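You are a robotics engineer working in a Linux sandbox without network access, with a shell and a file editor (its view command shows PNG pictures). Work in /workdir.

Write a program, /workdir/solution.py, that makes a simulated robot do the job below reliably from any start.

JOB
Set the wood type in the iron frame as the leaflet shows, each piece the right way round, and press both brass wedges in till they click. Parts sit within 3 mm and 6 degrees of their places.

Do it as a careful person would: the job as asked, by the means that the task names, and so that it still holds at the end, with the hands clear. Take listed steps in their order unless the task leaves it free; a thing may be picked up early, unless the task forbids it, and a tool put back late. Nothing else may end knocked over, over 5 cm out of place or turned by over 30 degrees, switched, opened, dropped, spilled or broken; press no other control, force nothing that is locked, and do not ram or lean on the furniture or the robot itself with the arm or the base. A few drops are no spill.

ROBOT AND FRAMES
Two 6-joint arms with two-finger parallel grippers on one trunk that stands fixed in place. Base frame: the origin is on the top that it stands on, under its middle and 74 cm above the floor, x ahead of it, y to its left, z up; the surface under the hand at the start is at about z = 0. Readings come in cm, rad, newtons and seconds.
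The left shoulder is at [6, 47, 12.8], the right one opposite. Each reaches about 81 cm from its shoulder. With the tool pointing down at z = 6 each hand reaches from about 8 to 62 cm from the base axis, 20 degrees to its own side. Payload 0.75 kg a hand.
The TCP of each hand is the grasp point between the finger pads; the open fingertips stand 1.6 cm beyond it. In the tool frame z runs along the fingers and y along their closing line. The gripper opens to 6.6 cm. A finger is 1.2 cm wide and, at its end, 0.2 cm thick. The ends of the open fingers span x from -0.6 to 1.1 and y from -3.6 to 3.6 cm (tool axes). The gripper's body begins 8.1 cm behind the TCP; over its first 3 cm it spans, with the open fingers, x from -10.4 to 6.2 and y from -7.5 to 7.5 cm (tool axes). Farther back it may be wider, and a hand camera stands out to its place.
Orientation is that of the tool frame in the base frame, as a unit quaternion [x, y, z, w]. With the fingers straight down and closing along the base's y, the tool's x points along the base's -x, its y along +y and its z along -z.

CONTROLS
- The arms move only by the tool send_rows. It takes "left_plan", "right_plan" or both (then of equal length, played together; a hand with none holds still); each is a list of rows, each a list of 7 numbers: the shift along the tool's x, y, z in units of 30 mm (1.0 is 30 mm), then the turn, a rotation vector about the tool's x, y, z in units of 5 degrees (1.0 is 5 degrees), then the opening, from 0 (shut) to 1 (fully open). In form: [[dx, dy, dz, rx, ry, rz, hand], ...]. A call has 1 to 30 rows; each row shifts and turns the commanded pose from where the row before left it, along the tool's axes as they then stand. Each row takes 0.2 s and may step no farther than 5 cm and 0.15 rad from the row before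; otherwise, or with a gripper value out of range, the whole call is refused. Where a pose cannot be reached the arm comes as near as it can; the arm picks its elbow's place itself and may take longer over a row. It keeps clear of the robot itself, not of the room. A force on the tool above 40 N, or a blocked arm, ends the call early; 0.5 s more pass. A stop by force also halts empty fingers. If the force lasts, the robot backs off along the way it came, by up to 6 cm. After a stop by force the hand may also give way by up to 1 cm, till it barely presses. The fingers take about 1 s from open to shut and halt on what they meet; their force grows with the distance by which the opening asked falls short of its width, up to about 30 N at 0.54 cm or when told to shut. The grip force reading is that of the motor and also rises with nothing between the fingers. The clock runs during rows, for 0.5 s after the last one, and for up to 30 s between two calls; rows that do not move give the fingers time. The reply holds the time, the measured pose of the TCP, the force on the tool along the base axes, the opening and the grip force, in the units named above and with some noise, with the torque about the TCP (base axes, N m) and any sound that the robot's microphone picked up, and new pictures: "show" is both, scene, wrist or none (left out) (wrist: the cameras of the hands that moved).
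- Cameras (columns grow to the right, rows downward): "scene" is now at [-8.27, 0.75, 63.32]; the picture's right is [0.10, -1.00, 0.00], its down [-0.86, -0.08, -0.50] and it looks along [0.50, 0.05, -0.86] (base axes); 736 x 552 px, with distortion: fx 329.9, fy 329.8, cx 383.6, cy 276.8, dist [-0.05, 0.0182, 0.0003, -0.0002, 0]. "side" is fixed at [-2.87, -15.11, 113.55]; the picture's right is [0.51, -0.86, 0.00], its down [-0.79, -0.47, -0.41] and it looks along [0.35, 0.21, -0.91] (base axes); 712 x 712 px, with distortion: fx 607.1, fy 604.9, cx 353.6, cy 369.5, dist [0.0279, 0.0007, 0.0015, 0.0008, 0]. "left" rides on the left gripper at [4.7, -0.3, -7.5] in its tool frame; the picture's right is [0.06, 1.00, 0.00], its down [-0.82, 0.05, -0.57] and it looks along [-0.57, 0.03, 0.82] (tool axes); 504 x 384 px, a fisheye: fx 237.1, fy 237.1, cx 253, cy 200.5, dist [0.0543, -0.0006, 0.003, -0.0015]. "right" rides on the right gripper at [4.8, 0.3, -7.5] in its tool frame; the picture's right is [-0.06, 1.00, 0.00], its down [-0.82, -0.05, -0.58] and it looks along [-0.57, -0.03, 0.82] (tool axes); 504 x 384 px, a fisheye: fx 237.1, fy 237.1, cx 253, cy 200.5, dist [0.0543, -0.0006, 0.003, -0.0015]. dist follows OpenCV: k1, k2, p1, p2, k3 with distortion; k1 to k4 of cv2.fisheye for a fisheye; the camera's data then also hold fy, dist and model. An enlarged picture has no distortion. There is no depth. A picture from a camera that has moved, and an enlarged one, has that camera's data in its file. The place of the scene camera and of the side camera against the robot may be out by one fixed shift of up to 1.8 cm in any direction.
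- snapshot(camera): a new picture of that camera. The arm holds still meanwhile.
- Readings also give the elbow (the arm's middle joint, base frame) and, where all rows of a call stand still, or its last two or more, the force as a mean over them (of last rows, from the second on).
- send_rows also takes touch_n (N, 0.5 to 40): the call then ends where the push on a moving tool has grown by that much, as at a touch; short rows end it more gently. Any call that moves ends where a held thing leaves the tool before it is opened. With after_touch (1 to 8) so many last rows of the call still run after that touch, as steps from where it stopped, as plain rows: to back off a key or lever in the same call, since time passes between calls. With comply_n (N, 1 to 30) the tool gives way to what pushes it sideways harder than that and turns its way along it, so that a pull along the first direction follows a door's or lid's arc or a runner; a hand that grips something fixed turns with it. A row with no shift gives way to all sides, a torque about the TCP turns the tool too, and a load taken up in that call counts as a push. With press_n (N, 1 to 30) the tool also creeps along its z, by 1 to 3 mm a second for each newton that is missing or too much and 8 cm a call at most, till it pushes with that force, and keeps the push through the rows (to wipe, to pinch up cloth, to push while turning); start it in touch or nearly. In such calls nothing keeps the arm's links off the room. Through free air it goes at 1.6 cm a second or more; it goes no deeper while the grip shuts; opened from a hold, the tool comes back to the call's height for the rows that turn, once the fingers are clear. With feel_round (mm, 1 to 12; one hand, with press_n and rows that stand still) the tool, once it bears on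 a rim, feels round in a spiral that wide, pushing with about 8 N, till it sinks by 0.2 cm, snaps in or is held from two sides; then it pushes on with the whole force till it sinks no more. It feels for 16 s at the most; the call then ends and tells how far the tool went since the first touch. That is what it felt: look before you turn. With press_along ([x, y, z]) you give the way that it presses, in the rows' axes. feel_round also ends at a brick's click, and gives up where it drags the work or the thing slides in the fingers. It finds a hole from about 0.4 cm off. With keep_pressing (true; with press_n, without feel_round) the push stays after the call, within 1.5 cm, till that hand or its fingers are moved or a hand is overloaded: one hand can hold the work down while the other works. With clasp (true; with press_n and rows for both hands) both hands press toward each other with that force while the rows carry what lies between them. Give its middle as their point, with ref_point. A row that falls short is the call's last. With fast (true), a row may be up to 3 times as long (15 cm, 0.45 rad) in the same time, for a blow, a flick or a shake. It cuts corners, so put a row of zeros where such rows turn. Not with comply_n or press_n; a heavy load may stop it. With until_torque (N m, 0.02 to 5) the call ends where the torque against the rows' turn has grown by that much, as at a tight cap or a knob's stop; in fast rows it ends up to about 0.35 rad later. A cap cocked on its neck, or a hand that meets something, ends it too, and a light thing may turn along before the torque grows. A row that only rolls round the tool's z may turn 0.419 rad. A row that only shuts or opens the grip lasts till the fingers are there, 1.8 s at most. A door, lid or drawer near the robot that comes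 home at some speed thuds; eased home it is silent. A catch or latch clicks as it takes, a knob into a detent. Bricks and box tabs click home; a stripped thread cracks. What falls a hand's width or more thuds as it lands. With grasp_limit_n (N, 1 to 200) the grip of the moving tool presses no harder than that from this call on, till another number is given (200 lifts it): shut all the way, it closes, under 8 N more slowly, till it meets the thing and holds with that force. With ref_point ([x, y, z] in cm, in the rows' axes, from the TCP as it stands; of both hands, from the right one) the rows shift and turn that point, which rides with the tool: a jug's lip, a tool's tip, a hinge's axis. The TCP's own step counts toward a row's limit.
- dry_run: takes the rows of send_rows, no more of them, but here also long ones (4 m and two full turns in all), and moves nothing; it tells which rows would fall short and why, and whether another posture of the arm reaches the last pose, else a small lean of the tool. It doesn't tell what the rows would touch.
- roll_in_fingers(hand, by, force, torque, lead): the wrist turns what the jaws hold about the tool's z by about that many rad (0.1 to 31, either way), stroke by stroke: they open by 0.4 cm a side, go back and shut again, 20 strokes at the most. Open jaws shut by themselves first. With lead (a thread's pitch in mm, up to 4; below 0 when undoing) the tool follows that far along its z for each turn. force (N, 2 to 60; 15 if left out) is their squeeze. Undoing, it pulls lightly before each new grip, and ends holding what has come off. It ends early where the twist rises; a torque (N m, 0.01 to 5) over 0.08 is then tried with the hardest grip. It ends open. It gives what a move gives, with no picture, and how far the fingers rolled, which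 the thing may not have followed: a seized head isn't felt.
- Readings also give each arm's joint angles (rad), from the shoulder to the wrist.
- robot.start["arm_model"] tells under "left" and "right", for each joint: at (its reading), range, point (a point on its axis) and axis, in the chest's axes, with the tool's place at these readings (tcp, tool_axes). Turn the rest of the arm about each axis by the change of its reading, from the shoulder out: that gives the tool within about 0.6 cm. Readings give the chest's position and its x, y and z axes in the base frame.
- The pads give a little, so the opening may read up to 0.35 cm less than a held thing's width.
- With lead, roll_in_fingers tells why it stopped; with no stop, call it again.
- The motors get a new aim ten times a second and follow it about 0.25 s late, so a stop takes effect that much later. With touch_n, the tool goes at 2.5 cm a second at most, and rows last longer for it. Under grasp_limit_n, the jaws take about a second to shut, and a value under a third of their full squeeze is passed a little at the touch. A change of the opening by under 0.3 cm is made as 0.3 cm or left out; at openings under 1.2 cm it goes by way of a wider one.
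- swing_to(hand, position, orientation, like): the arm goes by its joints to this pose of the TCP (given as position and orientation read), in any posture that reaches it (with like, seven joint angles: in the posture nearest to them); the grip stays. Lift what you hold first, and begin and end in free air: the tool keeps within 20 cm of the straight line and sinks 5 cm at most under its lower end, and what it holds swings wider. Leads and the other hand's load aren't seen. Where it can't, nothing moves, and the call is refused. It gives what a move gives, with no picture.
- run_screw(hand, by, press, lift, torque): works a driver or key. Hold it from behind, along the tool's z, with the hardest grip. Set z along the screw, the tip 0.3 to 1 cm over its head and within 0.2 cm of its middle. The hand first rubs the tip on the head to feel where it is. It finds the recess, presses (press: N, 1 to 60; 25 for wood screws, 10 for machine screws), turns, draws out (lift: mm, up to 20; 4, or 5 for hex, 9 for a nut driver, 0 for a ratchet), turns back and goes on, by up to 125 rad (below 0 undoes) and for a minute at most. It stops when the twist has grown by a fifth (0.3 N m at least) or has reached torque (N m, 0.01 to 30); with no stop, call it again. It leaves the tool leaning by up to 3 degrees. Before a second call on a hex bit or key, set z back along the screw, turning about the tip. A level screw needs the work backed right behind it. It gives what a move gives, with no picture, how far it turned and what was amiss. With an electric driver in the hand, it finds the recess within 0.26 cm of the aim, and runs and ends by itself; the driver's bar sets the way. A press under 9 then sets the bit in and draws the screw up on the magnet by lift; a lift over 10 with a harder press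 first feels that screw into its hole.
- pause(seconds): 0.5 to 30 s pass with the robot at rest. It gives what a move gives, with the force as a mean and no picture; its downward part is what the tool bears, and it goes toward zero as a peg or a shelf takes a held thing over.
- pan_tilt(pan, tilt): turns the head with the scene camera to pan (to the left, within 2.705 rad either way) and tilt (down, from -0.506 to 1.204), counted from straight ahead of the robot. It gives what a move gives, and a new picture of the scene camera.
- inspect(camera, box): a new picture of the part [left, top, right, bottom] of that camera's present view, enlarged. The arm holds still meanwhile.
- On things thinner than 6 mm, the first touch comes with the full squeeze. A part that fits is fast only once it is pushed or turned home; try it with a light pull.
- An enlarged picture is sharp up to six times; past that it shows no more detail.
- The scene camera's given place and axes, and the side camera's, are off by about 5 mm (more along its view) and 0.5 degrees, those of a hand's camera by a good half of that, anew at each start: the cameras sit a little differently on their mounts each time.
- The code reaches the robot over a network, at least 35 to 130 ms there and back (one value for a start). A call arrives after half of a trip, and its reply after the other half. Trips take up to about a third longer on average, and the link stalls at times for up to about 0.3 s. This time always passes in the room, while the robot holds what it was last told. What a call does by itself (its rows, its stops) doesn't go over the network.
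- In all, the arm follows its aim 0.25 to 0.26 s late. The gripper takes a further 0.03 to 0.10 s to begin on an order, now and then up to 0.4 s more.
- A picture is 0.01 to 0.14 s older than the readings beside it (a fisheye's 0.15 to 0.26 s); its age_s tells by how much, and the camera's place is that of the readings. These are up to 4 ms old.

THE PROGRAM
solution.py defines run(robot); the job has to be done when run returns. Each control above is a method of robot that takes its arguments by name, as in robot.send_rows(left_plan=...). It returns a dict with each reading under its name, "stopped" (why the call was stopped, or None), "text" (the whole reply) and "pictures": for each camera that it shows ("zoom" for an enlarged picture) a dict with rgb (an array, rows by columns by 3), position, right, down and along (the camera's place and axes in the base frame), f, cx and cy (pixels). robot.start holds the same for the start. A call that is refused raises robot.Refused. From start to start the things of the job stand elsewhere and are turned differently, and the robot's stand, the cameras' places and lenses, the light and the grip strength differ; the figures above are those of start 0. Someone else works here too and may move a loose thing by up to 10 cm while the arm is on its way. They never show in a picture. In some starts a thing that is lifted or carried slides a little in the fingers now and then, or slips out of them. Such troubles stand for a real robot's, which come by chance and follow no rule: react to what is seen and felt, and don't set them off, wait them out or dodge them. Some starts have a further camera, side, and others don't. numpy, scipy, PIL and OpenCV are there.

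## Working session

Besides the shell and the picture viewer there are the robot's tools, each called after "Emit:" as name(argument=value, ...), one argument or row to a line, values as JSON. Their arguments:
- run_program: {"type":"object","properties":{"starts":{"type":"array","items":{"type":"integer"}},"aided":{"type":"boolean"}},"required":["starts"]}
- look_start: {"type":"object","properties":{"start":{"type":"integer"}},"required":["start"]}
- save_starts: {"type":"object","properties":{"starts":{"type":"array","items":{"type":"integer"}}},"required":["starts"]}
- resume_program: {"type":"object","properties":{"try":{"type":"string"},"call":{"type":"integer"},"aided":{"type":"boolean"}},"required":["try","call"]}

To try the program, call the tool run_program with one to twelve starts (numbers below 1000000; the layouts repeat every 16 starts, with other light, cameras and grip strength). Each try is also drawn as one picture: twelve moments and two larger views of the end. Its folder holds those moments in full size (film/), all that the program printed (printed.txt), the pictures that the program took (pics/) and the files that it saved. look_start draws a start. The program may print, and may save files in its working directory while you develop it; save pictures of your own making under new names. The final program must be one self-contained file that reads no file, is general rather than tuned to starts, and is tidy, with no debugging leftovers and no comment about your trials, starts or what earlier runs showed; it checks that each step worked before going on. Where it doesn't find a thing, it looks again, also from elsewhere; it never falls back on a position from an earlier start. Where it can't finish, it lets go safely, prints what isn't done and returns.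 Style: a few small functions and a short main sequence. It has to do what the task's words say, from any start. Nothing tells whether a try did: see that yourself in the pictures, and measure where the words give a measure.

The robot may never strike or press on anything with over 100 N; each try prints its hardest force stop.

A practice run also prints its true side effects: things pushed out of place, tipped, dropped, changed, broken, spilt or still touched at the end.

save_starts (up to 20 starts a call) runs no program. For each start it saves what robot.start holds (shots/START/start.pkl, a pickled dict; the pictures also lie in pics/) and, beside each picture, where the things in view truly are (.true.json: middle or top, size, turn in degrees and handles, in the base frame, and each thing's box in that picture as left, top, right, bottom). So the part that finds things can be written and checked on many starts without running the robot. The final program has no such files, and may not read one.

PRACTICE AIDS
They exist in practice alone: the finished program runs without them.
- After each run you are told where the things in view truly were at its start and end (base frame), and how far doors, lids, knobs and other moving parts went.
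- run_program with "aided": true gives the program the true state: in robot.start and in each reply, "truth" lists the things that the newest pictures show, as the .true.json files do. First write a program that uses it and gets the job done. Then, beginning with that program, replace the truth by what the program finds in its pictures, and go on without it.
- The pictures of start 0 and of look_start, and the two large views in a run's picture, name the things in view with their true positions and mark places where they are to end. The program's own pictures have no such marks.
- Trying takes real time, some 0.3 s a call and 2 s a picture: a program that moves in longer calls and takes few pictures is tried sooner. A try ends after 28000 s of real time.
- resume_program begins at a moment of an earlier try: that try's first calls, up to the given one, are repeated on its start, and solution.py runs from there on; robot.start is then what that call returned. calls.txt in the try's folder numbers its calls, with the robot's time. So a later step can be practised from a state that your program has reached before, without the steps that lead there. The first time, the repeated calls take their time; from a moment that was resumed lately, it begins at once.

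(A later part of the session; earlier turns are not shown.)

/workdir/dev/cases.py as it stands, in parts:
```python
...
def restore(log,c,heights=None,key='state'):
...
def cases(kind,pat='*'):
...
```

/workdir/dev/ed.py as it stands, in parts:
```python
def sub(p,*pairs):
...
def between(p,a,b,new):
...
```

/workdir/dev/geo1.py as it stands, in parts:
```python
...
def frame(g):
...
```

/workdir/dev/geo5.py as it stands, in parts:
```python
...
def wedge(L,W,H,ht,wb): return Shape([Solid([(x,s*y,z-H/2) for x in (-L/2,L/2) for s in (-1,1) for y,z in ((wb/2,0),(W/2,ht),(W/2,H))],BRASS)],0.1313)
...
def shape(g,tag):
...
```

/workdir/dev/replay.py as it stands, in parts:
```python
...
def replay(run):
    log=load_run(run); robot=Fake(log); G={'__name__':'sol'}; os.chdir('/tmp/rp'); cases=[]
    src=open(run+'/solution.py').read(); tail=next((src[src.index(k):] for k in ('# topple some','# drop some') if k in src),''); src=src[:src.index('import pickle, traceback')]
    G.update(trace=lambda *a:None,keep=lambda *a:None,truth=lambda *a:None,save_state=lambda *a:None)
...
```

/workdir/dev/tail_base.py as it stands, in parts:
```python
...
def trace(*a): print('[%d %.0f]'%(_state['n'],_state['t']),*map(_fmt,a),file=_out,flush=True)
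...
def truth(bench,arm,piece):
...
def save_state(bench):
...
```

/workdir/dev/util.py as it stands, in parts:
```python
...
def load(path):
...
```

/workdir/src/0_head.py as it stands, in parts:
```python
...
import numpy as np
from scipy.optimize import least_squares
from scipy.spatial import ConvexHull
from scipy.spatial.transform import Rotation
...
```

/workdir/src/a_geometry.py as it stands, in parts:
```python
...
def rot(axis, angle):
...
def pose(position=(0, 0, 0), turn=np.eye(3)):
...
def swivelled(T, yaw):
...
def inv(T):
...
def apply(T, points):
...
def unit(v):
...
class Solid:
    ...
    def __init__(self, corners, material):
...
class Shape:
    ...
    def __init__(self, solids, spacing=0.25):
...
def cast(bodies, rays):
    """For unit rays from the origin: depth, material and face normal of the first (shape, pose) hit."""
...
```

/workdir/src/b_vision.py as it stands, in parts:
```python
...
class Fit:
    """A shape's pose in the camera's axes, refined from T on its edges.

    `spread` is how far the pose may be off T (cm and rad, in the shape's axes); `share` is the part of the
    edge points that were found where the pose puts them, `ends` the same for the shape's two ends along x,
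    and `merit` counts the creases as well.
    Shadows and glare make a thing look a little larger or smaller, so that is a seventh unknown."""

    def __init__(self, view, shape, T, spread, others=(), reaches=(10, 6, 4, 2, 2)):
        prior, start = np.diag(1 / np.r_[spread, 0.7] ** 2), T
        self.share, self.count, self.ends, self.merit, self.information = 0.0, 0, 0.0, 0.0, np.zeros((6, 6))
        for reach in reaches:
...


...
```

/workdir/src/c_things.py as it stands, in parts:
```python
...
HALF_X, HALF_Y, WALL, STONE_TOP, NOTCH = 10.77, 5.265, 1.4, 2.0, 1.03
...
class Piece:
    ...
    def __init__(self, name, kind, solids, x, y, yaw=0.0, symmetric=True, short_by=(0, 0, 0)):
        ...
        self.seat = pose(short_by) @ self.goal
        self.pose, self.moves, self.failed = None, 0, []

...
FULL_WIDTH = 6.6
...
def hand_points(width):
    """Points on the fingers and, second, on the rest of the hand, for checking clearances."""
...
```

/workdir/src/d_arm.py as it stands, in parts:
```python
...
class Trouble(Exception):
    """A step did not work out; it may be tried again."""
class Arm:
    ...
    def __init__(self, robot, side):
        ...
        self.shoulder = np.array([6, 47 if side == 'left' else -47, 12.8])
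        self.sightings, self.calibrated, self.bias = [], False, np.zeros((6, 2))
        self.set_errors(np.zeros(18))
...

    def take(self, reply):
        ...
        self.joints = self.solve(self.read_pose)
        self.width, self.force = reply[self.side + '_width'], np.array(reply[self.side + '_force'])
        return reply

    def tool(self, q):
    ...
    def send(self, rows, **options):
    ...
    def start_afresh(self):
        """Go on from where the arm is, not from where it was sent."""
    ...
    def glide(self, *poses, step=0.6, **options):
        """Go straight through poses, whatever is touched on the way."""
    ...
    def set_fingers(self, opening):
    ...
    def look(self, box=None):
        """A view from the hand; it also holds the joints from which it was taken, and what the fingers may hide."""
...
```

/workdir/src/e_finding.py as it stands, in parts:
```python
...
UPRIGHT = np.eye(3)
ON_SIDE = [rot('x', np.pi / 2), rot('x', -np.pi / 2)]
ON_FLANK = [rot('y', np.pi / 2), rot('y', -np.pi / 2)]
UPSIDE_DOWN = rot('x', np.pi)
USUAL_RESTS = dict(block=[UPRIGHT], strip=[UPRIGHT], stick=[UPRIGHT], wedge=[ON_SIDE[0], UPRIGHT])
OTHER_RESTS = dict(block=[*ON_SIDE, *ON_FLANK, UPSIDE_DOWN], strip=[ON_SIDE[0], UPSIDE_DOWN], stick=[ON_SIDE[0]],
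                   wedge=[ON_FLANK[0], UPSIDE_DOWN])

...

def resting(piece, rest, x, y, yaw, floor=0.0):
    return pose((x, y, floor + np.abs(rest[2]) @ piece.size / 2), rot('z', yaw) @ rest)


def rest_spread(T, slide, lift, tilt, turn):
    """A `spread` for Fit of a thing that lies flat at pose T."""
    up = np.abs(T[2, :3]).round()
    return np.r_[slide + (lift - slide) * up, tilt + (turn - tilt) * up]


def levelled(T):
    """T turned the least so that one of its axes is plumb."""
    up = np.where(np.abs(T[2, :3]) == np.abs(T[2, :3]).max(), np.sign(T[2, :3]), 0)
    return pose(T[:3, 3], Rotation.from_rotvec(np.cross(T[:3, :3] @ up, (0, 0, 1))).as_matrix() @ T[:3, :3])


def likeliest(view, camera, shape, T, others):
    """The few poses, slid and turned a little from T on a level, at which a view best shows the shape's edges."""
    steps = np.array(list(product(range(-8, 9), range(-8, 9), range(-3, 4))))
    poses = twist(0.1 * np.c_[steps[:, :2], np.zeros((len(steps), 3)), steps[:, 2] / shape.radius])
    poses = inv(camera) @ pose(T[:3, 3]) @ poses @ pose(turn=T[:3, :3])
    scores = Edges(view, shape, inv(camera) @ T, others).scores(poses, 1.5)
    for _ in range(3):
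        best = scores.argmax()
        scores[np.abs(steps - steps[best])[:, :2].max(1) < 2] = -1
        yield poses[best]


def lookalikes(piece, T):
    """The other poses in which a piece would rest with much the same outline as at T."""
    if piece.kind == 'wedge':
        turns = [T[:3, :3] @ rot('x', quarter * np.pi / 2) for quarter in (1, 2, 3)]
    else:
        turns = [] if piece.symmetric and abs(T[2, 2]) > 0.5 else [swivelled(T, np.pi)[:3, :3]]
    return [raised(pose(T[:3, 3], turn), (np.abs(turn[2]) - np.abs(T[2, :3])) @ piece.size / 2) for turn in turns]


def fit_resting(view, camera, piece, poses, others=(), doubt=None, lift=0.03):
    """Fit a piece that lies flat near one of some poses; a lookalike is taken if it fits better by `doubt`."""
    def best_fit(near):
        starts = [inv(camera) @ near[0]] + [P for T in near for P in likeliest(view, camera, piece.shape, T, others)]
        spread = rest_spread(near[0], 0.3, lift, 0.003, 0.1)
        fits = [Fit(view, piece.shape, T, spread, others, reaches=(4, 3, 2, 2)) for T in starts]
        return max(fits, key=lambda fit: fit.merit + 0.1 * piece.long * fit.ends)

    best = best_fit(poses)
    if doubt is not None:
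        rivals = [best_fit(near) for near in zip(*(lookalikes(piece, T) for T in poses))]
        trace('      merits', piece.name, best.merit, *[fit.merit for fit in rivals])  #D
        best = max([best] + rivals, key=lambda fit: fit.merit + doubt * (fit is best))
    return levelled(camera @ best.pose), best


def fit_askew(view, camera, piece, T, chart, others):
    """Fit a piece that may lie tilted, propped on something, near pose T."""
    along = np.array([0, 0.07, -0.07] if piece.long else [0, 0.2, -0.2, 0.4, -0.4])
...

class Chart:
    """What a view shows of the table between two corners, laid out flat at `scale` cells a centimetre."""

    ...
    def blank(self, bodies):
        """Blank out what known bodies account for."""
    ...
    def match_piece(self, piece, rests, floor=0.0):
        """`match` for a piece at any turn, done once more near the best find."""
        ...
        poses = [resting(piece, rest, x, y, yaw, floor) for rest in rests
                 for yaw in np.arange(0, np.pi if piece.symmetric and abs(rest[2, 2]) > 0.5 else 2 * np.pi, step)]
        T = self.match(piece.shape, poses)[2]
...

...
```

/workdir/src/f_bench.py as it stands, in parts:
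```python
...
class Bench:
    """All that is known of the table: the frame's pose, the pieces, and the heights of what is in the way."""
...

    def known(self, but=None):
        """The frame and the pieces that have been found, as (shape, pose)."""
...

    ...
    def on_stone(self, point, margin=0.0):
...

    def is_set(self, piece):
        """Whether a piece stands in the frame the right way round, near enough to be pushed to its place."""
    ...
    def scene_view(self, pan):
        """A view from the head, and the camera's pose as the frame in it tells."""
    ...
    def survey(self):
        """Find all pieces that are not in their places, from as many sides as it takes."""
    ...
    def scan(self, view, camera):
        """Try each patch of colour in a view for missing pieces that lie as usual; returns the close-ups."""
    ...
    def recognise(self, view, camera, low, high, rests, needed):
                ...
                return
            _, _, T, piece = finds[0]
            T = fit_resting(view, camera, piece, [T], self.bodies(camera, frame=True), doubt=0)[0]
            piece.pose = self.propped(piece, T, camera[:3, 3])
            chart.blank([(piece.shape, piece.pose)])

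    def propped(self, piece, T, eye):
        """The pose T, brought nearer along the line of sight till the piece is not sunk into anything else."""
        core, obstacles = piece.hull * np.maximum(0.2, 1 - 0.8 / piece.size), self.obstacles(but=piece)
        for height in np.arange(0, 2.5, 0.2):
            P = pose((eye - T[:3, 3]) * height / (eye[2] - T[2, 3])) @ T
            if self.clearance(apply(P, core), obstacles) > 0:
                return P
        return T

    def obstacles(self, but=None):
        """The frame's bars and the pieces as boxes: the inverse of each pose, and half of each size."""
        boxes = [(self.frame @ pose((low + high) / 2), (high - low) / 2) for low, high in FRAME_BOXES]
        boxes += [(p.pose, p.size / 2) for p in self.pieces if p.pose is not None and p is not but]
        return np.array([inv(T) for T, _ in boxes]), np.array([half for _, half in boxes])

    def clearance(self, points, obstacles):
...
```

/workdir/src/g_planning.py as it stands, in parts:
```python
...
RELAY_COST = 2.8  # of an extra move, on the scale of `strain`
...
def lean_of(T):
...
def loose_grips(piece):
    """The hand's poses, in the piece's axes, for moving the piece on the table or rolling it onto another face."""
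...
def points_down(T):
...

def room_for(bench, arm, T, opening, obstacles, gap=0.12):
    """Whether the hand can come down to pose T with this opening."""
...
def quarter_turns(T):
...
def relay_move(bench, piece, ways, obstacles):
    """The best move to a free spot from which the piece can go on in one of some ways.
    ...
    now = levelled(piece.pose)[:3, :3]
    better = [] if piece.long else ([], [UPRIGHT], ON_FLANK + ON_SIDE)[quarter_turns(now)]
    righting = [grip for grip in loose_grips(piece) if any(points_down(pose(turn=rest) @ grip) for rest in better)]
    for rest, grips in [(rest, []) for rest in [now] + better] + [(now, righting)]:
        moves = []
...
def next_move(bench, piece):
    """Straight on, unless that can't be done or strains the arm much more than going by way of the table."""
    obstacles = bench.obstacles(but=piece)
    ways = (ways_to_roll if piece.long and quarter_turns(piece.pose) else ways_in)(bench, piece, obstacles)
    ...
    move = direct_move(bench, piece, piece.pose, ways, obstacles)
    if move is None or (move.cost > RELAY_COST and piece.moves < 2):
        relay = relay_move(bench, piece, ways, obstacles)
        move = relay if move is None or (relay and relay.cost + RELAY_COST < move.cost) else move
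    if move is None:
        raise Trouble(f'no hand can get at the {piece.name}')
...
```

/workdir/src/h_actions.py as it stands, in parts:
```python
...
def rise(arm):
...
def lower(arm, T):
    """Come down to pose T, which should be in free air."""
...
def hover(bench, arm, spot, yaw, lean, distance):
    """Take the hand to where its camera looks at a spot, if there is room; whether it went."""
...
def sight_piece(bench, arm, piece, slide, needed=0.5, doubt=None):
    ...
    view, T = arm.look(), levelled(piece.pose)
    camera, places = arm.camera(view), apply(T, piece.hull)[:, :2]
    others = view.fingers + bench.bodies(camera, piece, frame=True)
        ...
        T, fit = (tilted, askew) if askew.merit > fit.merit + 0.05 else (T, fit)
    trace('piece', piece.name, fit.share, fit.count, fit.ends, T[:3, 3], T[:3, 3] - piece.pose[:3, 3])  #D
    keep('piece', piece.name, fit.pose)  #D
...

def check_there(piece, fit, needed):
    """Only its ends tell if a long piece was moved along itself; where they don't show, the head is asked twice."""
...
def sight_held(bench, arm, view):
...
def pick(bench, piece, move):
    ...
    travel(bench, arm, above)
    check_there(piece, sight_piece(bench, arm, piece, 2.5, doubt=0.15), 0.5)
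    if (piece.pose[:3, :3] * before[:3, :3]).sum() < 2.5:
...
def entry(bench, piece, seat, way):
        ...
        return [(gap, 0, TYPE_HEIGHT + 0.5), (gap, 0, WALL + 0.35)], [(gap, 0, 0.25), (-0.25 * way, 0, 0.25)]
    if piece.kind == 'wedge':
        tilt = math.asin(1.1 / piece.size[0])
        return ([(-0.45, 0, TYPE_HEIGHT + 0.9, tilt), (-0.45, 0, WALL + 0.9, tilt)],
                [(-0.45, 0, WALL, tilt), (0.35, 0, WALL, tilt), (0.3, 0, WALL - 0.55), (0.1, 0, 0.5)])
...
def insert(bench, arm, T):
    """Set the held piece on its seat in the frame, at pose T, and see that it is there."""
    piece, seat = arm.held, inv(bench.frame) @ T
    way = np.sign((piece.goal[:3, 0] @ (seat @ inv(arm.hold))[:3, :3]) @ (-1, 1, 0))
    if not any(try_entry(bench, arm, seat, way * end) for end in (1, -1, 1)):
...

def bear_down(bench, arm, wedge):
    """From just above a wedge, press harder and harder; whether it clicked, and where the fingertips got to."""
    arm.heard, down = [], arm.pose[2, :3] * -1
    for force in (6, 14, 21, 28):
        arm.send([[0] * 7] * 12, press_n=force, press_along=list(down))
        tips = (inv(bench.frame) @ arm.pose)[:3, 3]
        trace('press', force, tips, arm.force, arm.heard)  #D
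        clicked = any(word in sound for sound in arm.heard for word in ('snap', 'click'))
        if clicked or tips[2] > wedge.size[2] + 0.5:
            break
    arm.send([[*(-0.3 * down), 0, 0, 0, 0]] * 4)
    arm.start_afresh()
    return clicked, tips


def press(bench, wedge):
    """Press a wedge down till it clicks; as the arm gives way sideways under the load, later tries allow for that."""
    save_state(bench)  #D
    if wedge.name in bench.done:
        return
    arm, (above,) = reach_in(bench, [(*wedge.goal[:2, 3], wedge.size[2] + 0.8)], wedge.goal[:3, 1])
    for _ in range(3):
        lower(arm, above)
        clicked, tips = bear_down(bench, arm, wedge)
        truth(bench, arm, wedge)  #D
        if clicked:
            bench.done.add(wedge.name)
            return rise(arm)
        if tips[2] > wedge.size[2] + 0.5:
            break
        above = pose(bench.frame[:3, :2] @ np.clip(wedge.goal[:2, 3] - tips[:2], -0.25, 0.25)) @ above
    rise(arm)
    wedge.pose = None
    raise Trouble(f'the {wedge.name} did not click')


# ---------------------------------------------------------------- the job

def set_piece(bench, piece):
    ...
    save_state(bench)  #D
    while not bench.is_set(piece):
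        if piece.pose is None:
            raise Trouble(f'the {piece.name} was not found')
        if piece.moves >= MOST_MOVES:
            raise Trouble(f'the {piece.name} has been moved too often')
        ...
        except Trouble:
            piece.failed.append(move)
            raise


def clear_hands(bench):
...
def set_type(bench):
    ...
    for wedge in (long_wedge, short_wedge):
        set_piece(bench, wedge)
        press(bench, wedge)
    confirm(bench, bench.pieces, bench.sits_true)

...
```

```bash
cd /workdir && cp -r src dev/versions/src_v2 && sed -n 65,125p src/a_geometry.py && cat dev/ed.py && grep -n "levelled\|lies_flat\|rest_spread\|fit_askew\|propped\|heard" src/*.py | cut -c1-150
```

```text
class Solid:
    """A convex solid of one material: its corners, face planes and edges."""

    def __init__(self, corners, material):
        self.corners, self.material = np.array(corners, float), material
        planes = np.unique(ConvexHull(self.corners).equations.round(6), axis=0)
        self.normals, self.offsets = planes[:, :3], planes[:, 3]
        on = np.abs(self.corners @ self.normals.T + self.offsets) < 1e-4
        self.edges = [(self.corners[i], self.corners[j]) for i, j in combinations(range(len(on)), 2)
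                      if (on[i] & on[j]).sum() >= 2]

    def hit(self, origin, rays):
        """How far each ray goes till it enters (inf if it misses), and through which face."""
        speed = rays @ self.normals.T
        t = -(self.normals @ origin + self.offsets) / np.where(np.abs(speed) < 1e-12, 1e-12, speed)
        entries = np.where(speed < 0, t, -np.inf)
        enter, leave = entries.max(1), np.where(speed >= 0, t, np.inf).min(1)
        return np.where((enter < leave) & (enter > 0), enter, np.inf), entries.argmax(1)


def prism(outline, z0, z1, material):
    return Solid([(x, y, z) for z in (z0, z1) for x, y in outline], material)


def oblong(x0, x1, y0, y1):
    return [(x0, y0), (x1, y0), (x1, y1), (x0, y1)]


def box(x0, x1, y0, y1, z0, z1, material):
    return prism(oblong(x0, x1, y0, y1), z0, z1, material)


class Shape:
    """A rigid thing made of convex solids, with points spread along their edges."""

    def __init__(self, solids, spacing=0.25):
        self.solids = solids
        self.corners = np.vstack([s.corners for s in solids])
        points, tangents = [], []
        for a, b in (edge for s in solids for edge in s.edges):
            n = int(round(np.linalg.norm(b - a) / spacing))
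            points += [a + (b - a) * (i + 0.5) / n for i in range(n)]
            tangents += [unit(b - a)] * n
        self.points, self.tangents = np.array(points), np.array(tangents)
        self.middle = (self.corners.min(0) + self.corners.max(0)) / 2
        self.radius = np.linalg.norm(self.corners - self.middle, axis=1).max()


def cast(bodies, rays):
    """For unit rays from the origin: depth, material and face normal of the first (shape, pose) hit."""
    depth, material, normal = np.full(len(rays), np.inf), np.full(len(rays), TABLE), np.zeros((len(rays), 3))
    for shape, T in bodies:
        middle = apply(T, shape.middle)
        near = np.flatnonzero(middle @ middle - (rays @ middle) ** 2 <= shape.radius ** 2)
        origin, local = inv(T)[:3, 3], rays[near] @ T[:3, :3]
        for solid in shape.solids if len(near) else ():
            t, face = solid.hit(origin, local)
            first = t < depth[near]
            k = near[first]
            depth[k], material[k], normal[k] = t[first], solid.material, solid.normals[face[first]] @ T[:3, :3].T
    return depth, material, normal
def sub(p,*pairs):
    p='/workdir/'+p; s=open(p).read()
    for a,b in zip(pairs[::2],pairs[1::2]):
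        assert a in s,(p,a); s=s.replace(a,b)
    open(p,'w').write(s)
def between(p,a,b,new):
    p='/workdir/'+p; s=open(p).read(); i=s.index(a); j=s.index(b,i) if b else len(s)
    open(p,'w').write(s[:i]+new+s[j:])
src/d_arm.py:28:        self.opening, self.parked, self.heard = FULL_WIDTH, False, []
src/d_arm.py:138:        self.heard.append(reply.get('heard') or '')
src/e_finding.py:48:def rest_spread(T, slide, lift, tilt, turn):
src/e_finding.py:54:def levelled(T):
src/e_finding.py:85:        spread = rest_spread(near[0], 0.3, lift, 0.003, 0.1)
src/e_finding.py:94:    return levelled(camera @ best.pose), best
src/e_finding.py:97:def fit_askew(view, camera, piece, T, chart, others):
src/e_finding.py:98:    """Fit a piece that may lie tilted, propped on something, near pose T."""
src/f_bench.py:41:    def lies_flat(self, piece):
src/f_bench.py:173:            piece.pose = self.propped(piece, T, camera[:3, 3])
src/f_bench.py:176:    def propped(self, piece, T, eye):
src/g_planning.py:108:    now = levelled(piece.pose)[:3, :3]
src/g_planning.py:163:    now = levelled(piece.pose)[:3, :3]
src/h_actions.py:136:    view, T = arm.look(), levelled(piece.pose)
src/h_actions.py:144:    if bench.on_stone(T[:3, 3], margin=piece.size[0] / 2) and not bench.lies_flat(piece):
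src/h_actions.py:145:        tilted, askew = fit_askew(view, camera, piece, slid, chart, others)
src/h_actions.py:226:    piece.pose, arm.held = levelled(arm.pose @ arm.hold), None
src/h_actions.py:297:    A piece that fits closely between two walls goes in with one end first, is slid to that wall and levelled."""
src/h_actions.py:428:    arm.heard, down = [], arm.pose[2, :3] * -1
src/h_actions.py:432:        trace('press', force, tips, arm.force, arm.heard)  #D
src/h_actions.py:433:        clicked = any(word in sound for sound in arm.heard for word in ('snap', 'click'))
src/h_actions.py:543:            print(f'Not done: the {piece.name} was not heard to click.')
```

```bash
cd /workdir/dev && python - <<'E'
from ed import *
# --- Fit: spread along given axes
sub('src/b_vision.py',
"""    `spread` is how far the pose may be off T (cm and rad, in the shape's axes); `share` is the part of the
    edge points that were found where the pose puts them, `ends` the same for the shape's two ends along x,
    and `merit` counts the creases as well.
""","""    `spread` is how far the pose may be off T (cm and rad, in the shape's axes as `axes` turns them); `share` is the
    part of the edge points that were found where the pose puts them, `ends` the same for the shape's two ends
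    along x, and `merit` counts the creases as well.
""",
"""    def __init__(self, view, shape, T, spread, others=(), reaches=(10, 6, 4, 2, 2)):
        prior, start = np.diag(1 / np.r_[spread, 0.7] ** 2), T
""","""    def __init__(self, view, shape, T, spread, others=(), reaches=(10, 6, 4, 2, 2), axes=np.eye(3)):
        scaled = block_diag(axes, axes, 1) / np.r_[spread, 0.7][:, None]
        prior, start = scaled.T @ scaled, T
""")
sub('src/0_head.py',"from scipy.optimize import least_squares\n","from scipy.linalg import block_diag\nfrom scipy.optimize import least_squares\n")

# --- finding
sub('src/e_finding.py',
"""UPSIDE_DOWN = rot('x', np.pi)
""","""ON_TAPER = [rot('x', side * math.atan2(0.92, 0.5)) for side in (1, -1)]
UPSIDE_DOWN = rot('x', np.pi)
""",
"wedge=[ON_FLANK[0], UPSIDE_DOWN])","wedge=[ON_TAPER[0], ON_FLANK[0], UPSIDE_DOWN])")
between('src/e_finding.py',"def resting(","def likeliest(",'''def resting(piece, rest, x, y, yaw, floor=0.0):
    return pose((x, y, floor - (piece.shape.corners @ rest[2]).min()), rot('z', yaw) @ rest)


def nearest_rest(piece, T):
    rests = [UPRIGHT, *ON_SIDE, *ON_FLANK, UPSIDE_DOWN] + ON_TAPER * (piece.kind == 'wedge')
    return max(rests, key=lambda rest: rest[2] @ T[2, :3])


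def tipped(T, up, new_up):
    """T turned the least about its own middle so that one direction in the room becomes another."""
    turn = Rotation.from_rotvec(unit(np.cross(up, new_up)) * math.acos(min(1, np.dot(up, new_up))))
    return pose(T[:3, 3], turn.as_matrix() @ T[:3, :3])


def levelled(piece, T):
    return tipped(T, T[:3, :3] @ nearest_rest(piece, T)[2], (0, 0, 1))


def lies_flat(piece, T):
    """Whether a piece at pose T lies level on the table or on the stone."""
    foot = apply(T, piece.shape.corners)[:, 2].min()
    return nearest_rest(piece, T)[2] @ T[2, :3] > 0.999 and min(abs(foot), abs(foot - STONE_TOP)) < 0.35


def settled(piece, T, bodies):
    """The level pose T, raised and tilted till the piece is at rest on the table and on some bodies."""
    inset = np.where(np.abs(T[2, :3]) > 0.3, 1, 1 - 0.5 / piece.size)
    offsets, sky = piece.shape.points[::4] * inset @ T[:3, :3].T, np.array([*T[:2, 3], 500])
    depth = cast([(shape, pose(-sky) @ P) for shape, P in bodies], unit(offsets * (1, 1, 0) - (0, 0, sky[2])))[0]
    needs = np.c_[offsets[:, :2], np.maximum(0, sky[2] - depth) - offsets[:, 2]]
    planes = ConvexHull(np.vstack([needs, (0, 0, -sky[2])])).equations
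    plane = min(planes[planes[:, 2] > 0.1], key=lambda plane: -plane[3] / plane[2])
    return tipped(pose((*T[:2, 3], -plane[3] / plane[2]), T[:3, :3]), (0, 0, 1), plane[:3])


''')
between('src/e_finding.py',"def fit_resting(","class Chart:",'''def fit_resting(view, camera, piece, poses, others=(), doubt=None, lift=0.03):
    """Fit a piece that rests near one of some poses; a lookalike is taken if it fits better by `doubt`."""
    def best_fit(near):
        starts = [inv(camera) @ near[0]] + [P for T in near for P in likeliest(view, camera, piece.shape, T, others)]
        spread = [0.3, 0.3, lift, 0.003, 0.003, 0.1] if level else [0.3, 0.3, 0.2, 0.15, 0.4 / piece.size[0], 0.1]
        fits = [Fit(view, piece.shape, T, spread, others, (4, 3, 2, 2), nearest_rest(piece, near[0])) for T in starts]
        return max(fits, key=lambda fit: fit.merit + 0.1 * piece.long * fit.ends)

    level = lies_flat(piece, poses[0])
    best = best_fit(poses)
    if doubt is not None and level:
        rivals = [best_fit(near) for near in zip(*(lookalikes(piece, T) for T in poses))]
        trace('      merits', piece.name, best.merit, *[fit.merit for fit in rivals])  #D
        best = max([best] + rivals, key=lambda fit: fit.merit + doubt * (fit is best))
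    return levelled(piece, camera @ best.pose) if level else camera @ best.pose, best


''')
sub('src/e_finding.py',"""    if piece.kind == 'wedge':
        turns = [T[:3, :3] @ rot('x', quarter * np.pi / 2) for quarter in (1, 2, 3)]
""","""    if piece.kind == 'wedge' and np.abs(T[2, :3]).max() > 0.95:
        turns = [T[:3, :3] @ rot('x', quarter * np.pi / 2) for quarter in (1, 2, 3)]
""","turns = [] if piece.symmetric and abs(T[2, 2]) > 0.5 else","turns = [] if piece.symmetric and abs(T[2, 2]) > 0.9 else",
"np.pi if piece.symmetric and abs(rest[2, 2]) > 0.5 else","np.pi if piece.symmetric and abs(rest[2, 2]) > 0.9 else")

# --- bench
between('src/f_bench.py',"    def lies_flat(","    def is_set(","")
between('src/f_bench.py',"            _, _, T, piece = finds[0]","    def obstacles(",'''            _, _, T, piece = finds[0]
            fits = [fit_resting(view, camera, piece, [P], self.bodies(camera, frame=True), doubt=0)
                    for P in self.ways_to_lie(piece, T, camera[:3, 3])]
            T, fit = max(fits, key=lambda pair: pair[1].merit + 0.1 * lies_flat(piece, pair[0]))
            trace('   found', piece.name, T[:3, 3], T[2, :3], *[fit.merit for _, fit in fits])  #D
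            if fit.merit < 0.35 * needed:
                return
            piece.pose = T
            chart.blank([(piece.shape, piece.pose)])

    def ways_to_lie(self, piece, T, eye):
        """The lowest and the highest pose in which a piece that looks level at T from the eye could be at rest."""
        bodies, lowest = self.known(but=piece), resting(piece, T[:3, :3], 0, 0, 0)[2, 3]
        heights = lowest + np.arange(0, 4.6, 0.25)
        poses = [settled(piece, pose((eye - T[:3, 3]) * (z - T[2, 3]) / (eye[2] - T[2, 3])) @ T, bodies) for z in heights]
        misses = np.abs([P[2, 3] - z for P, z in zip(poses, heights)])
        low, high = (poses[k] for k in np.flatnonzero(misses < misses.min() + 0.13)[[0, -1]])
        return [low, high][:1 + (high[2, 3] > low[2, 3] + 0.3)]

''')
sub('src/f_bench.py',"""    def known(self, but=None):""",'''    def heard_click(self):
        """Whether a click has been heard since this was last asked."""
        return any([vars(arm).pop('click', False) for arm in self.arms])

    def known(self, but=None):''')
sub('src/f_bench.py',"""        return any([vars(arm).pop('click', False) for arm in self.arms])
""","""        heard = any(arm.click for arm in self.arms)
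        for arm in self.arms:
            arm.click = False
        return heard
""")
sub('src/d_arm.py',"self.opening, self.parked, self.heard = FULL_WIDTH, False, []","self.opening, self.parked = FULL_WIDTH, False",
"self.sightings, self.calibrated, self.bias = [], False, np.zeros((6, 2))","self.sightings, self.calibrated, self.bias, self.click = [], False, np.zeros((6, 2)), False",
"        self.heard.append(reply.get('heard') or '')\n","",
"""np.array(reply[self.side + '_force'])
""","""np.array(reply[self.side + '_force'])
        self.click |= any(sound in (reply.get('heard') or '') for sound in ('snap', 'click'))
""")
sub('src/c_things.py',"self.pose, self.moves, self.failed = None, 0, []","self.pose, self.moves, self.failed, self.suspect = None, 0, [], False",
"""`seat` where the hand lets go of it there, and `pose` where it now is.\"\"\"""","""`seat` where the hand lets go of it there, and `pose` where it now is.
    It is `suspect` once something has gone wrong with it.\"\"\"""")

# --- planning
sub('src/g_planning.py',"levelled(piece.pose)","levelled(piece, piece.pose)",
"""    better = [] if piece.long else ([], [UPRIGHT], ON_FLANK + ON_SIDE)[quarter_turns(now)]
    righting = [grip for grip in loose_grips(piece) if any(points_down(pose(turn=rest) @ grip) for rest in better)]
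""","""    better = [] if piece.long else ([], [UPRIGHT], ON_FLANK * (piece.kind == 'block') + ON_SIDE)[quarter_turns(now)]
    righting = [grip for grip in loose_grips(piece)
                if any(clears_table(resting(piece, rest, 0, 0, 0) @ grip) for rest in better)]
""",
"""def room_for(bench""","""def clears_table(T):
    return points_down(T) and apply(T, hand_points(FULL_WIDTH)[1])[:, 2].min() > 0.9


def room_for(bench""",
'''    """Straight on, unless that can't be done or strains the arm much more than going by way of the table."""
''','''    """Straight on, unless the piece lies askew or that strains the arm much more than going by way of the table."""
''',
"""    if move is None or (move.cost > RELAY_COST and piece.moves < 2):
        relay = relay_move(bench, piece, ways, obstacles)
        move = relay if move is None or (relay and relay.cost + RELAY_COST < move.cost) else move
""","""    if move is None or not lies_flat(piece, piece.pose):
        move = relay_move(bench, piece, ways, obstacles) or move
    elif move.cost > RELAY_COST and piece.moves < 2:
        relay = relay_move(bench, piece, ways, obstacles)
        move = relay if relay and relay.cost + RELAY_COST < move.cost else move
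""")

# --- actions
between('src/h_actions.py',"    view, T = arm.look(), levelled(piece.pose)","    camera, places","    view, T = arm.look(), piece.pose\n")
between('src/h_actions.py',"    if bench.on_stone(T[:3, 3], margin=piece.size[0] / 2) and not","    trace('piece', piece.name, fit.share","")
sub('src/h_actions.py',"levelled(arm.pose @ arm.hold)","levelled(piece, arm.pose @ arm.hold)",
"""def check_there(""",'''def views_round(bench, piece):
    """Views of a piece from several sides, with their cameras' poses, as far as the hands can get there."""
    spot = piece.pose[:3, 3]
    for arm in sorted(bench.arms, key=lambda arm: np.linalg.norm(arm.shoulder - spot)):
        arm.opening = FULL_WIDTH
        for yaw in (0, 60, -60, 120, -120):
            if any(hover(bench, arm, spot, yaw, lean, 17 + 4 * piece.long) for lean in (0, -15, -30)):
                view = arm.look()
                yield view, arm.camera(view)


def fit_all_round(bench, piece, T, views):
    """Fit a piece in each of some views in turn; how well they show it and agree, and its pose."""
    scores = []
    for view, camera in views:
        P, fit = fit_resting(view, camera, piece, [T], view.fingers + bench.bodies(camera, piece, frame=True))
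        scores.append(fit.merit - 0.3 * max(0, np.linalg.norm(P[:3, 3] - T[:3, 3]) - 0.2) * bool(scores))
        T = P
    return np.mean(scores), T


def examine(bench, piece):
    """Where it is in doubt on which face a piece lies, and on what, tell that from several sides."""
    if piece.pose is None:
        raise Trouble(f'the {piece.name} was not found')
    if piece.name in bench.done or (lies_flat(piece, piece.pose) and not piece.suspect):
        return
    if bench.is_set(piece) and piece.kind != 'wedge':
        return
    views, points = list(islice(views_round(bench, piece), 3)), apply(piece.pose, piece.hull)
    view, camera = views[0]
    chart = Chart(view, camera, points.min(0)[:2] - 4, points.max(0)[:2] + 4, 7, level=piece.pose[2, 3])
    chart.blank(bench.known(but=piece))
    poses = [piece.pose]
    for rest in USUAL_RESTS[piece.kind] + OTHER_RESTS[piece.kind]:
        T = chart.match_piece(piece, [rest], max(0, points[:, 2].min()))[2]
        for turn in np.arange(0, 2 * np.pi, np.pi / 2 if abs(rest[2, 0]) > 0.5 else np.pi):
            poses += bench.ways_to_lie(piece, swivelled(T, turn), camera[:3, 3])
    results = [fit_all_round(bench, piece, T, views) for T in poses]
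    trace('examined', piece.name, len(views), *(f'{s:.2f}{T[2, :].round(2)}' for s, T in sorted(results, key=lambda r: -r[0])[:5]))  #D
    score, T = max(results, key=lambda result: result[0] + 0.03 * lies_flat(piece, result[1]))
    if score < 0.2:
        raise Trouble(f'the {piece.name} is not where it was')
    piece.pose = fit_all_round(bench, piece, T, views)[1]
    truth(bench, bench.arms[0], piece)  #D


def check_there(''',
"sight_piece(bench, arm, piece, 2.5, doubt=0.15)","sight_piece(bench, arm, piece, 2.5, doubt=None if piece.suspect else 0.15)",
"""    piece, seat = arm.held, inv(bench.frame) @ T
    way =""","""    piece, seat, _ = arm.held, inv(bench.frame) @ T, bench.heard_click()
    way =""")
sub('src/h_actions.py',"""    piece, seat, _ = arm.held, inv(bench.frame) @ T, bench.heard_click()
    way =""","""    piece, seat = arm.held, inv(bench.frame) @ T
    way =""")
between('src/h_actions.py',"def bear_down(","# ---------------------------------------------------------------- the job",'''def bear_down(bench, arm, wedge):
    """From just above a wedge, press harder and harder till a click is heard; where the fingertips got to."""
    down = arm.pose[2, :3] * -1
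    for force in (6, 14, 21, 28):
        arm.send([[0] * 7] * 12, press_n=force, press_along=list(down))
        tips = (inv(bench.frame) @ arm.pose)[:3, 3]
        trace('press', force, tips, arm.force, 'snap' * arm.click)  #D
        if arm.click or tips[2] > wedge.size[2] + 0.5:
            break
    arm.send([[*(-0.3 * down), 0, 0, 0, 0]] * 4)
    arm.start_afresh()
    return tips


def press(bench, wedge):
    """Press a wedge down till it clicks; as the arm gives way sideways under the load, later tries allow for that."""
    save_state(bench)  #D
    if wedge.name in bench.done:
        return
    arm, (above,) = reach_in(bench, [(*wedge.goal[:2, 3], wedge.size[2] + 0.8)], wedge.goal[:3, 1])
    for _ in range(3):
        lower(arm, above)
        tips = bear_down(bench, arm, wedge)
        truth(bench, arm, wedge)  #D
        if bench.heard_click():
            bench.done.add(wedge.name)
            return rise(arm)
        if tips[2] > wedge.size[2] + 0.5:
            break
        above = pose(bench.frame[:3, :2] @ np.clip(wedge.goal[:2, 3] - tips[:2], -0.25, 0.25)) @ above
    rise(arm)
    wedge.pose, wedge.suspect = None, True
    raise Trouble(f'the {wedge.name} did not click')


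''')
sub('src/h_actions.py',"""    while not bench.is_set(piece):
        if piece.pose is None:
            raise Trouble(f'the {piece.name} was not found')
""","""    examine(bench, piece)
    while not bench.is_set(piece):
""","""            piece.failed.append(move)
            raise
""","""            piece.failed, piece.suspect = piece.failed + [move], True
            raise
        if not bench.is_set(piece):
            examine(bench, piece)
""")
E
grep -n "def unit" -A2 ../src/a_geometry.py; python - <<'E'
import pickle,glob,collections
C=collections.Counter()
for f in glob.glob('/workdir/runs/0[23]*/log.pkl'):
    for e in pickle.load(open(f,'rb')):
        if e[2].get('heard'): C[e[0],e[2]['heard']]+=1
print(C)
E
```

```text
61:def unit(v):
62-    return v / np.maximum(np.linalg.norm(v, axis=-1, keepdims=True), 1e-9)
63-
Counter({('send_rows', 'snap'): 81})
```

```bash
cd /workdir/dev && python - <<'E'
from ed import *
between('src/f_bench.py',"            fits = [fit_resting(view, camera, piece, [P]","            T, fit = max(fits",'''            others = self.bodies(camera, frame=True)
            T, fit = fit_resting(view, camera, piece, [T], others, doubt=0)
            fits = [(T, fit) if abs(P[2, 3] - T[2, 3]) < 0.3 else fit_resting(view, camera, piece, [P], others)
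                    for P in self.ways_to_lie(piece, T, camera[:3, 3])]
''')
sub('src/f_bench.py',"""        bodies, lowest = self.known(but=piece), resting(piece, T[:3, :3], 0, 0, 0)[2, 3]
        heights = lowest + np.arange(0, 4.6, 0.25)
        poses = [settled(piece, pose((eye - T[:3, 3]) * (z - T[2, 3]) / (eye[2] - T[2, 3])) @ T, bodies) for z in heights]
""","""        heights, sight = resting(piece, T[:3, :3], 0, 0, 0)[2, 3] + np.arange(0, 4.6, 0.25), eye - T[:3, 3]
        poses = [settled(piece, pose(sight * (z - T[2, 3]) / sight[2]) @ T, self.known(but=piece)) for z in heights]
""")
sub('src/h_actions.py',"""    if piece.name in bench.done or (lies_flat(piece, piece.pose) and not piece.suspect):
        return
    if bench.is_set(piece) and piece.kind != 'wedge':
        return
    views, points = list(islice(views_round(bench, piece), 3)), apply(piece.pose, piece.hull)
    view, camera = views[0]
""","""    if (lies_flat(piece, piece.pose) and not piece.suspect) or (bench.is_set(piece) and piece.kind != 'wedge'):
        return
    views, points = list(islice(views_round(bench, piece), 3)), apply(piece.pose, piece.shape.corners)
    if not views:
        return
    view, camera = views[0]
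""","""    if wedge.name in bench.done:
        return
    arm, (above,)""","    arm, (above,)","""        set_piece(bench, wedge)
        press(bench, wedge)
""","""        if wedge.name not in bench.done:
            set_piece(bench, wedge)
            press(bench, wedge)
""")
E
cat > t_survey.py <<'E'
from cases import *
import time
pat=sys.argv[1]; verbose=len(sys.argv)>2
lib.trace=(lambda *a:print(*a) if 'found' in str(a[0]) else None) if verbose else (lambda *a:None)
for run,log,c in cases('survey',pat):
    if verbose and c['n'] not in eval(sys.argv[2]): continue
    b=restore(log,c,c['heights']); t=time.process_time()
    try: b.survey()
    except AssertionError as e: print('   diverged',e)
    old=pickle.loads(c['after'])['pieces'] if 'after' in c else None
    out=[]
    for p,o in zip(b.pieces,old or []):
        o=o['pose']
        if (p.pose is None)!=(o is None) or (o is not None and (np.abs(p.pose-o).max()>0.25)): out.append(f"{p.name}: {None if o is None else o[[0,1,2,2,2,2],[3,3,3,0,1,2]]} -> {None if p.pose is None else p.pose[[0,1,2,2,2,2],[3,3,3,0,1,2]]}")
    print(run,c['n'],'%.0fs'%(time.process_time()-t),*out,sep='\n     ' if out else ' ')
E
export OMP_NUM_THREADS=1; python t_survey.py '031_start112,024_start4[0-4]' 2>&1 | cut -c1-200
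```

```text
024_start40 8 7s
024_start41 7 6s
024_start41 321 6s
024_start42 6 6s
024_start42 79 6s
024_start43 8 6s
024_start43 83 8s
024_start43 139 8s
024_start44 6 7s
024_start44 118 7s
024_start44 425 7s
031_start112 7 7s
   diverged (97, 'pan_tilt', 'inspect')
031_start112
     80
     7s
     star block: [28.4  -6.25  4.35 -0.   -0.    1.  ] -> [15.87 28.46  1.15  0.    0.    1.  ]
     K block: [15.66 22.26  1.15  0.   -0.    1.  ] -> None
     A block: [25.74 47.43  1.15 -0.   -0.    1.  ] -> None
     heart block: [15.79 28.6   1.15  0.   -0.    1.  ] -> [17.78 14.33  1.15  0.    0.    1.  ]
   diverged (144, 'pan_tilt', 'inspect')
031_start112
     127
     7s
     diamond strip: [-5.82 76.64  0.62  0.    1.   -0.  ] -> None
     far stick: [ 35.46 -32.4    0.69  -0.    -0.     1.  ] -> [ 35.64 -22.18   0.7   -0.    -0.     1.  ]
     near stick: [ 35.66 -22.2    0.7   -0.    -0.     1.  ] -> [ 35.44 -32.37   0.69  -0.    -0.     1.  ]
     star block: [28.69 -6.52  4.35  0.    0.    1.  ] -> [15.88 28.46  1.15 -0.    0.    1.  ]
     K block: [15.66 22.26  1.15  0.   -0.    1.  ] -> None
     T block: [42.42 32.96  1.15  0.    0.    1.  ] -> None
     heart block: [27.14 -2.27  3.75 -0.    0.    1.  ] -> [17.78 14.34  1.15  0.    0.    1.  ]
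     long wedge: [ 32.11 -43.89   0.9    0.     1.    -0.  ] -> [ 32.09 -43.86   0.9   -0.    -1.    -0.  ]
   diverged (174, 'pan_tilt', 'inspect')
031_start112
     157
     6s
     diamond strip: [-5.81 76.68  0.62  0.    1.   -0.  ] -> None
     far stick: [ 35.51 -32.38   0.69  -0.    -0.     1.  ] -> None
     near stick: [ 35.69 -22.18   0.7   -0.    -0.     1.  ] -> [ 35.39 -32.34   0.7   -0.     0.     1.  ]
     star block: [28.88 -6.71  4.35 -0.   -0.    1.  ] -> [15.89 28.44  1.15  0.   -0.    1.  ]
     K block: [15.68 22.23  1.15  0.   -0.    1.  ] -> None
     A block: [25.75 47.42  1.15 -0.   -0.    1.  ] -> None
     T block: [42.4  32.94  1.15  0.    0.    1.  ] -> None
     heart block: [27.14 -2.27  3.75 -0.    0.    1.  ] -> [17.8  14.31  1.15 -0.   -0.    1.  ]
     long wedge: [ 32.18 -43.87   0.9   -0.    -1.    -0.  ] -> [ 32.13 -43.78   0.9    0.     1.     0.  ]
   diverged (205, 'pan_tilt', 'inspect')
031_start112
     188
     7s
     diamond strip: [-5.64 76.75  0.62  0.    1.   -0.  ] -> None
     star block: [28.69 -6.52  4.35  0.    0.    1.  ] -> [15.87 28.4   1.15 -0.   -0.    1.  ]
     K block: [15.66 22.22  1.15  0.   -0.    1.  ] -> None
     N block: [31.16 53.07  1.15  0.    0.    1.  ] -> None
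     heart block: [26.49 -1.78  3.15  0.   -0.    1.  ] -> [17.8  14.31  1.15 -0.   -0.    1.  ]
   diverged (237, 'pan_tilt', 'inspect')
031_start112
     220
     7s
     diamond strip: [-5.81 76.37  0.62  0.    1.   -0.  ] -> None
     star block: [28.24 -6.09  4.35 -0.   -0.    1.  ] -> [15.86 28.43  1.15  0.   -0.    1.  ]
     A block: [25.72 47.51  1.15  0.   -0.    1.  ] -> None
     H block: [30.58 27.1   1.15 -0.   -0.    1.  ] -> None
     T block: [42.4  33.    1.15  0.    0.    1.  ] -> None
     heart block: [26.48 -1.76  3.15  0.   -0.    1.  ] -> None
```

```bash
cd /workdir && cat > dev/tail_p6.py <<'E'
# drop some wedges on the table again and again
import random
def _main(robot):
    rng=random.Random(int(robot.start['left_position'][0]*100)+1)
    bench=Bench(robot); get_ready(bench)
    for k in range(10):
        wedge=bench.pieces[11+k%2]; wedge.moves=0; wedge.failed=wedge.failed[:1]
        try:
            while wedge.moves<4:
                examine(bench,wedge)
                move=next_move(bench,wedge); trace('MOVE',wedge.name,move.arm.side,move.finish.__name__,np.degrees(lean_of(wedge.pose@move.grip)),np.degrees(lean_of(move.target@move.grip)))
                wedge.moves+=1
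                if not pick(bench,wedge,move): continue
                arm=move.arm
                if move.finish is not insert: move.finish(bench,arm,move.target); continue
                sight_held(bench,arm,arm.look()); arm.set_fingers(0)
                trace('INHAND believed tilt',np.degrees(math.acos((arm.pose@arm.hold)[2,2]))); truth(bench,arm,wedge)
                arm.glide(arm.pose@pose(turn=rot('y',rng.uniform(-.3,.3))@rot('x',rng.uniform(-.2,.2))))
                arm.set_fingers(FULL_WIDTH); arm.set_fingers(0); trace('DROP',wedge.name); wedge.failed=[move]; break
        except Trouble as e: trace('TROUBLE',e)
        wedge.suspect=True
        try:
            clear_hands(bench)
            if k%2: get_ready(bench)
            else: 
                wedge.pose=None; bench.scan(*bench.scene_view(-0.6))
                if wedge.pose is None: get_ready(bench)
        except Trouble as e: trace('TROUBLE',e)
E
sed -i "s/('# topple some','# drop some')/('# topple some','# drop some')/" dev/replay.py; python dev/build.py p6
```

```text
built 2050 lines
```

Emit:
run_program(
  starts=[1,5,10],
  aided=true,
)

```text
start 1: the program ran to its end; ended at 1383 s after 655 calls; force stops 0; side effects: none; picture: runs/032_start1/film.png
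truly, at the start (base frame, cm): star type block middle [9.0, 0.5, 1.2], turned 55.0 degrees; letter s type block middle [26.4, 29.6, 1.2], turned -109.0 degrees; letter k type block middle [29.0, 13.5, 1.2], turned -26.0 degrees; letter n type block middle [20.8, 20.5, 1.2], turned -155.0 degrees; letter a type block middle [42.4, 18.4, 1.2], turned 113.0 degrees; letter h type block middle [39.5, 12.1, 1.2], turned -68.0 degrees; letter t type block middle [34.4, 24.2, 1.2], turned -18.0 degrees; heart type block middle [31.0, 35.6, 1.2], turned -136.0 degrees; diamond border strip middle [9.9, -24.7, 1.2], turned 160.0 degrees; spacing stick middle [34.9, -39.8, 0.7], turned 2.0 degrees; spacing stick middle [34.1, -47.1, 0.7], turned 162.0 degrees; long brass wedge middle [26.7, -63.0, 0.9], turned -98.0 degrees; short brass wedge middle [28.9, -56.1, 0.9], turned -171.0 degrees; type layout card middle [56.8, 18.1, 10.7], turned -93.0 degrees; leaflet middle [58.8, -30.1, 13.3], turned -95.0 degrees
truly, at the end (base frame, cm): star type block middle [9.0, 0.5, 1.2], turned 55.0 degrees; letter s type block middle [26.4, 29.6, 1.2], turned -109.0 degrees; letter k type block middle [29.0, 13.5, 1.2], turned -26.0 degrees; letter n type block middle [20.8, 20.5, 1.2], turned -155.0 degrees; letter a type block middle [42.4, 18.4, 1.2], turned 113.0 degrees; letter h type block middle [39.5, 12.1, 1.2], turned -68.0 degrees; letter t type block middle [34.4, 24.2, 1.2], turned -18.0 degrees; heart type block middle [31.0, 35.6, 1.2], turned -136.0 degrees; diamond border strip middle [9.9, -24.7, 1.2], turned 160.0 degrees; spacing stick middle [34.9, -39.8, 0.7], turned 2.0 degrees; spacing stick middle [34.1, -47.1, 0.7], turned 162.0 degrees; long brass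 wedge middle [23.6, -63.1, 0.9], turned -138.0 degrees; short brass wedge middle [17.7, -10.9, 0.9], turned 105.0 degrees; leaflet middle [58.8, -30.1, 13.3], turned -95.0 degrees

start 5: the program ran to its end; ended at 1488 s after 562 calls; force stops 0; side effects: none; picture: runs/032_start5/film.png
truly, at the start (base frame, cm): star type block middle [30.4, 51.4, 1.2], turned 11.0 degrees; letter s type block middle [42.5, 21.4, 1.2], turned 95.0 degrees; letter k type block middle [11.1, -4.9, 1.2], turned 170.0 degrees; letter n type block middle [46.9, 47.4, 1.2], turned 147.0 degrees; letter a type block middle [35.9, 46.1, 1.2], turned -174.0 degrees; letter h type block middle [24.7, 28.0, 1.2], turned 139.0 degrees; letter t type block middle [29.9, 35.7, 1.2], turned 12.0 degrees; heart type block middle [11.5, 12.6, 1.2], turned 73.0 degrees; diamond border strip middle [32.2, -18.4, 1.2], turned 174.0 degrees; spacing stick middle [21.5, -24.0, 0.7], turned 174.0 degrees; spacing stick middle [26.9, -36.1, 0.7], turned 2.0 degrees; long brass wedge middle [10.2, -30.6, 0.9], turned 83.0 degrees; short brass wedge middle [42.0, -49.1, 0.9], turned 38.0 degrees; leaflet middle [58.7, -19.4, 13.3], turned -85.0 degrees; type layout card middle [58.1, 22.6, 10.7], turned -84.0 degrees
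truly, at the end (base frame, cm): star type block middle [30.4, 51.4, 1.2], turned 11.0 degrees; letter s type block middle [42.5, 21.4, 1.2], turned 95.0 degrees; letter k type block middle [10.9, -6.3, 1.2], turned 168.0 degrees; letter n type block middle [46.9, 47.4, 1.2], turned 147.0 degrees; letter a type block middle [35.9, 46.1, 1.2], turned -174.0 degrees; letter h type block middle [24.7, 28.0, 1.2], turned 139.0 degrees; letter t type block middle [29.9, 35.7, 1.2], turned 12.0 degrees; heart type block middle [11.5, 12.6, 1.2], turned 73.0 degrees; diamond border strip middle [32.2, -18.4, 1.2], turned 174.0 degrees; spacing stick middle [21.5, -24.0, 0.7], turned 174.0 degrees; spacing stick middle [26.9, -36.1, 0.7], turned 2.0 degrees; long brass wedge middle [12.7, 0.4, 1.1], turned 164.0 degrees; short brass wedge middle [9.6, -3.0, 1.1], turned -100.0 degrees

start 10: the program ran to its end; ended at 1641 s after 674 calls; force stops 0; side effects: none; picture: runs/032_start10/film.png
truly, at the start (base frame, cm): star type block middle [40.7, 50.3, 1.2], turned -178.0 degrees; letter s type block middle [25.0, 36.6, 1.2], turned -73.0 degrees; letter k type block middle [46.2, 25.1, 1.2], turned -132.0 degrees; letter n type block middle [30.8, 55.0, 1.2], turned -113.0 degrees; letter a type block middle [12.0, 32.2, 1.2], turned 89.0 degrees; letter h type block middle [14.0, 8.0, 1.2], turned 54.0 degrees; letter t type block middle [27.4, 28.4, 1.2], turned -122.0 degrees; heart type block middle [41.6, 36.5, 1.2], turned 33.0 degrees; diamond border strip middle [27.5, -13.1, 1.2], turned -6.0 degrees; spacing stick middle [38.9, -21.7, 0.7], turned 171.0 degrees; spacing stick middle [26.3, -30.3, 0.7], turned 11.0 degrees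; long brass wedge middle [28.2, -38.9, 0.9], turned -132.0 degrees; short brass wedge middle [46.4, -38.0, 0.9], turned 108.0 degrees; type layout card middle [65.6, 30.0, 10.7], turned -93.0 degrees; leaflet middle [64.0, -14.2, 13.3], turned -93.0 degrees
truly, at the end (base frame, cm): star type block middle [40.7, 50.3, 1.2], turned -178.0 degrees; letter s type block middle [25.0, 36.6, 1.2], turned -73.0 degrees; letter k type block middle [46.2, 25.1, 1.2], turned -132.0 degrees; letter n type block middle [30.8, 55.0, 1.2], turned -113.0 degrees; letter a type block middle [12.0, 32.2, 1.2], turned 89.0 degrees; letter h type block middle [9.6, 13.4, 1.2], turned 72.0 degrees; letter t type block middle [27.4, 28.4, 1.2], turned -122.0 degrees; heart type block middle [41.6, 36.5, 1.2], turned 33.0 degrees; diamond border strip middle [28.8, -14.2, 1.2], turned -1.0 degrees; spacing stick middle [38.9, -21.7, 0.7], turned 171.0 degrees; spacing stick middle [26.3, -30.3, 0.7], turned 11.0 degrees; long brass wedge middle [18.0, 1.2, 0.9], turned -136.0 degrees; short brass wedge middle [16.7, -12.6, 0.9], turned 158.0 degrees
```

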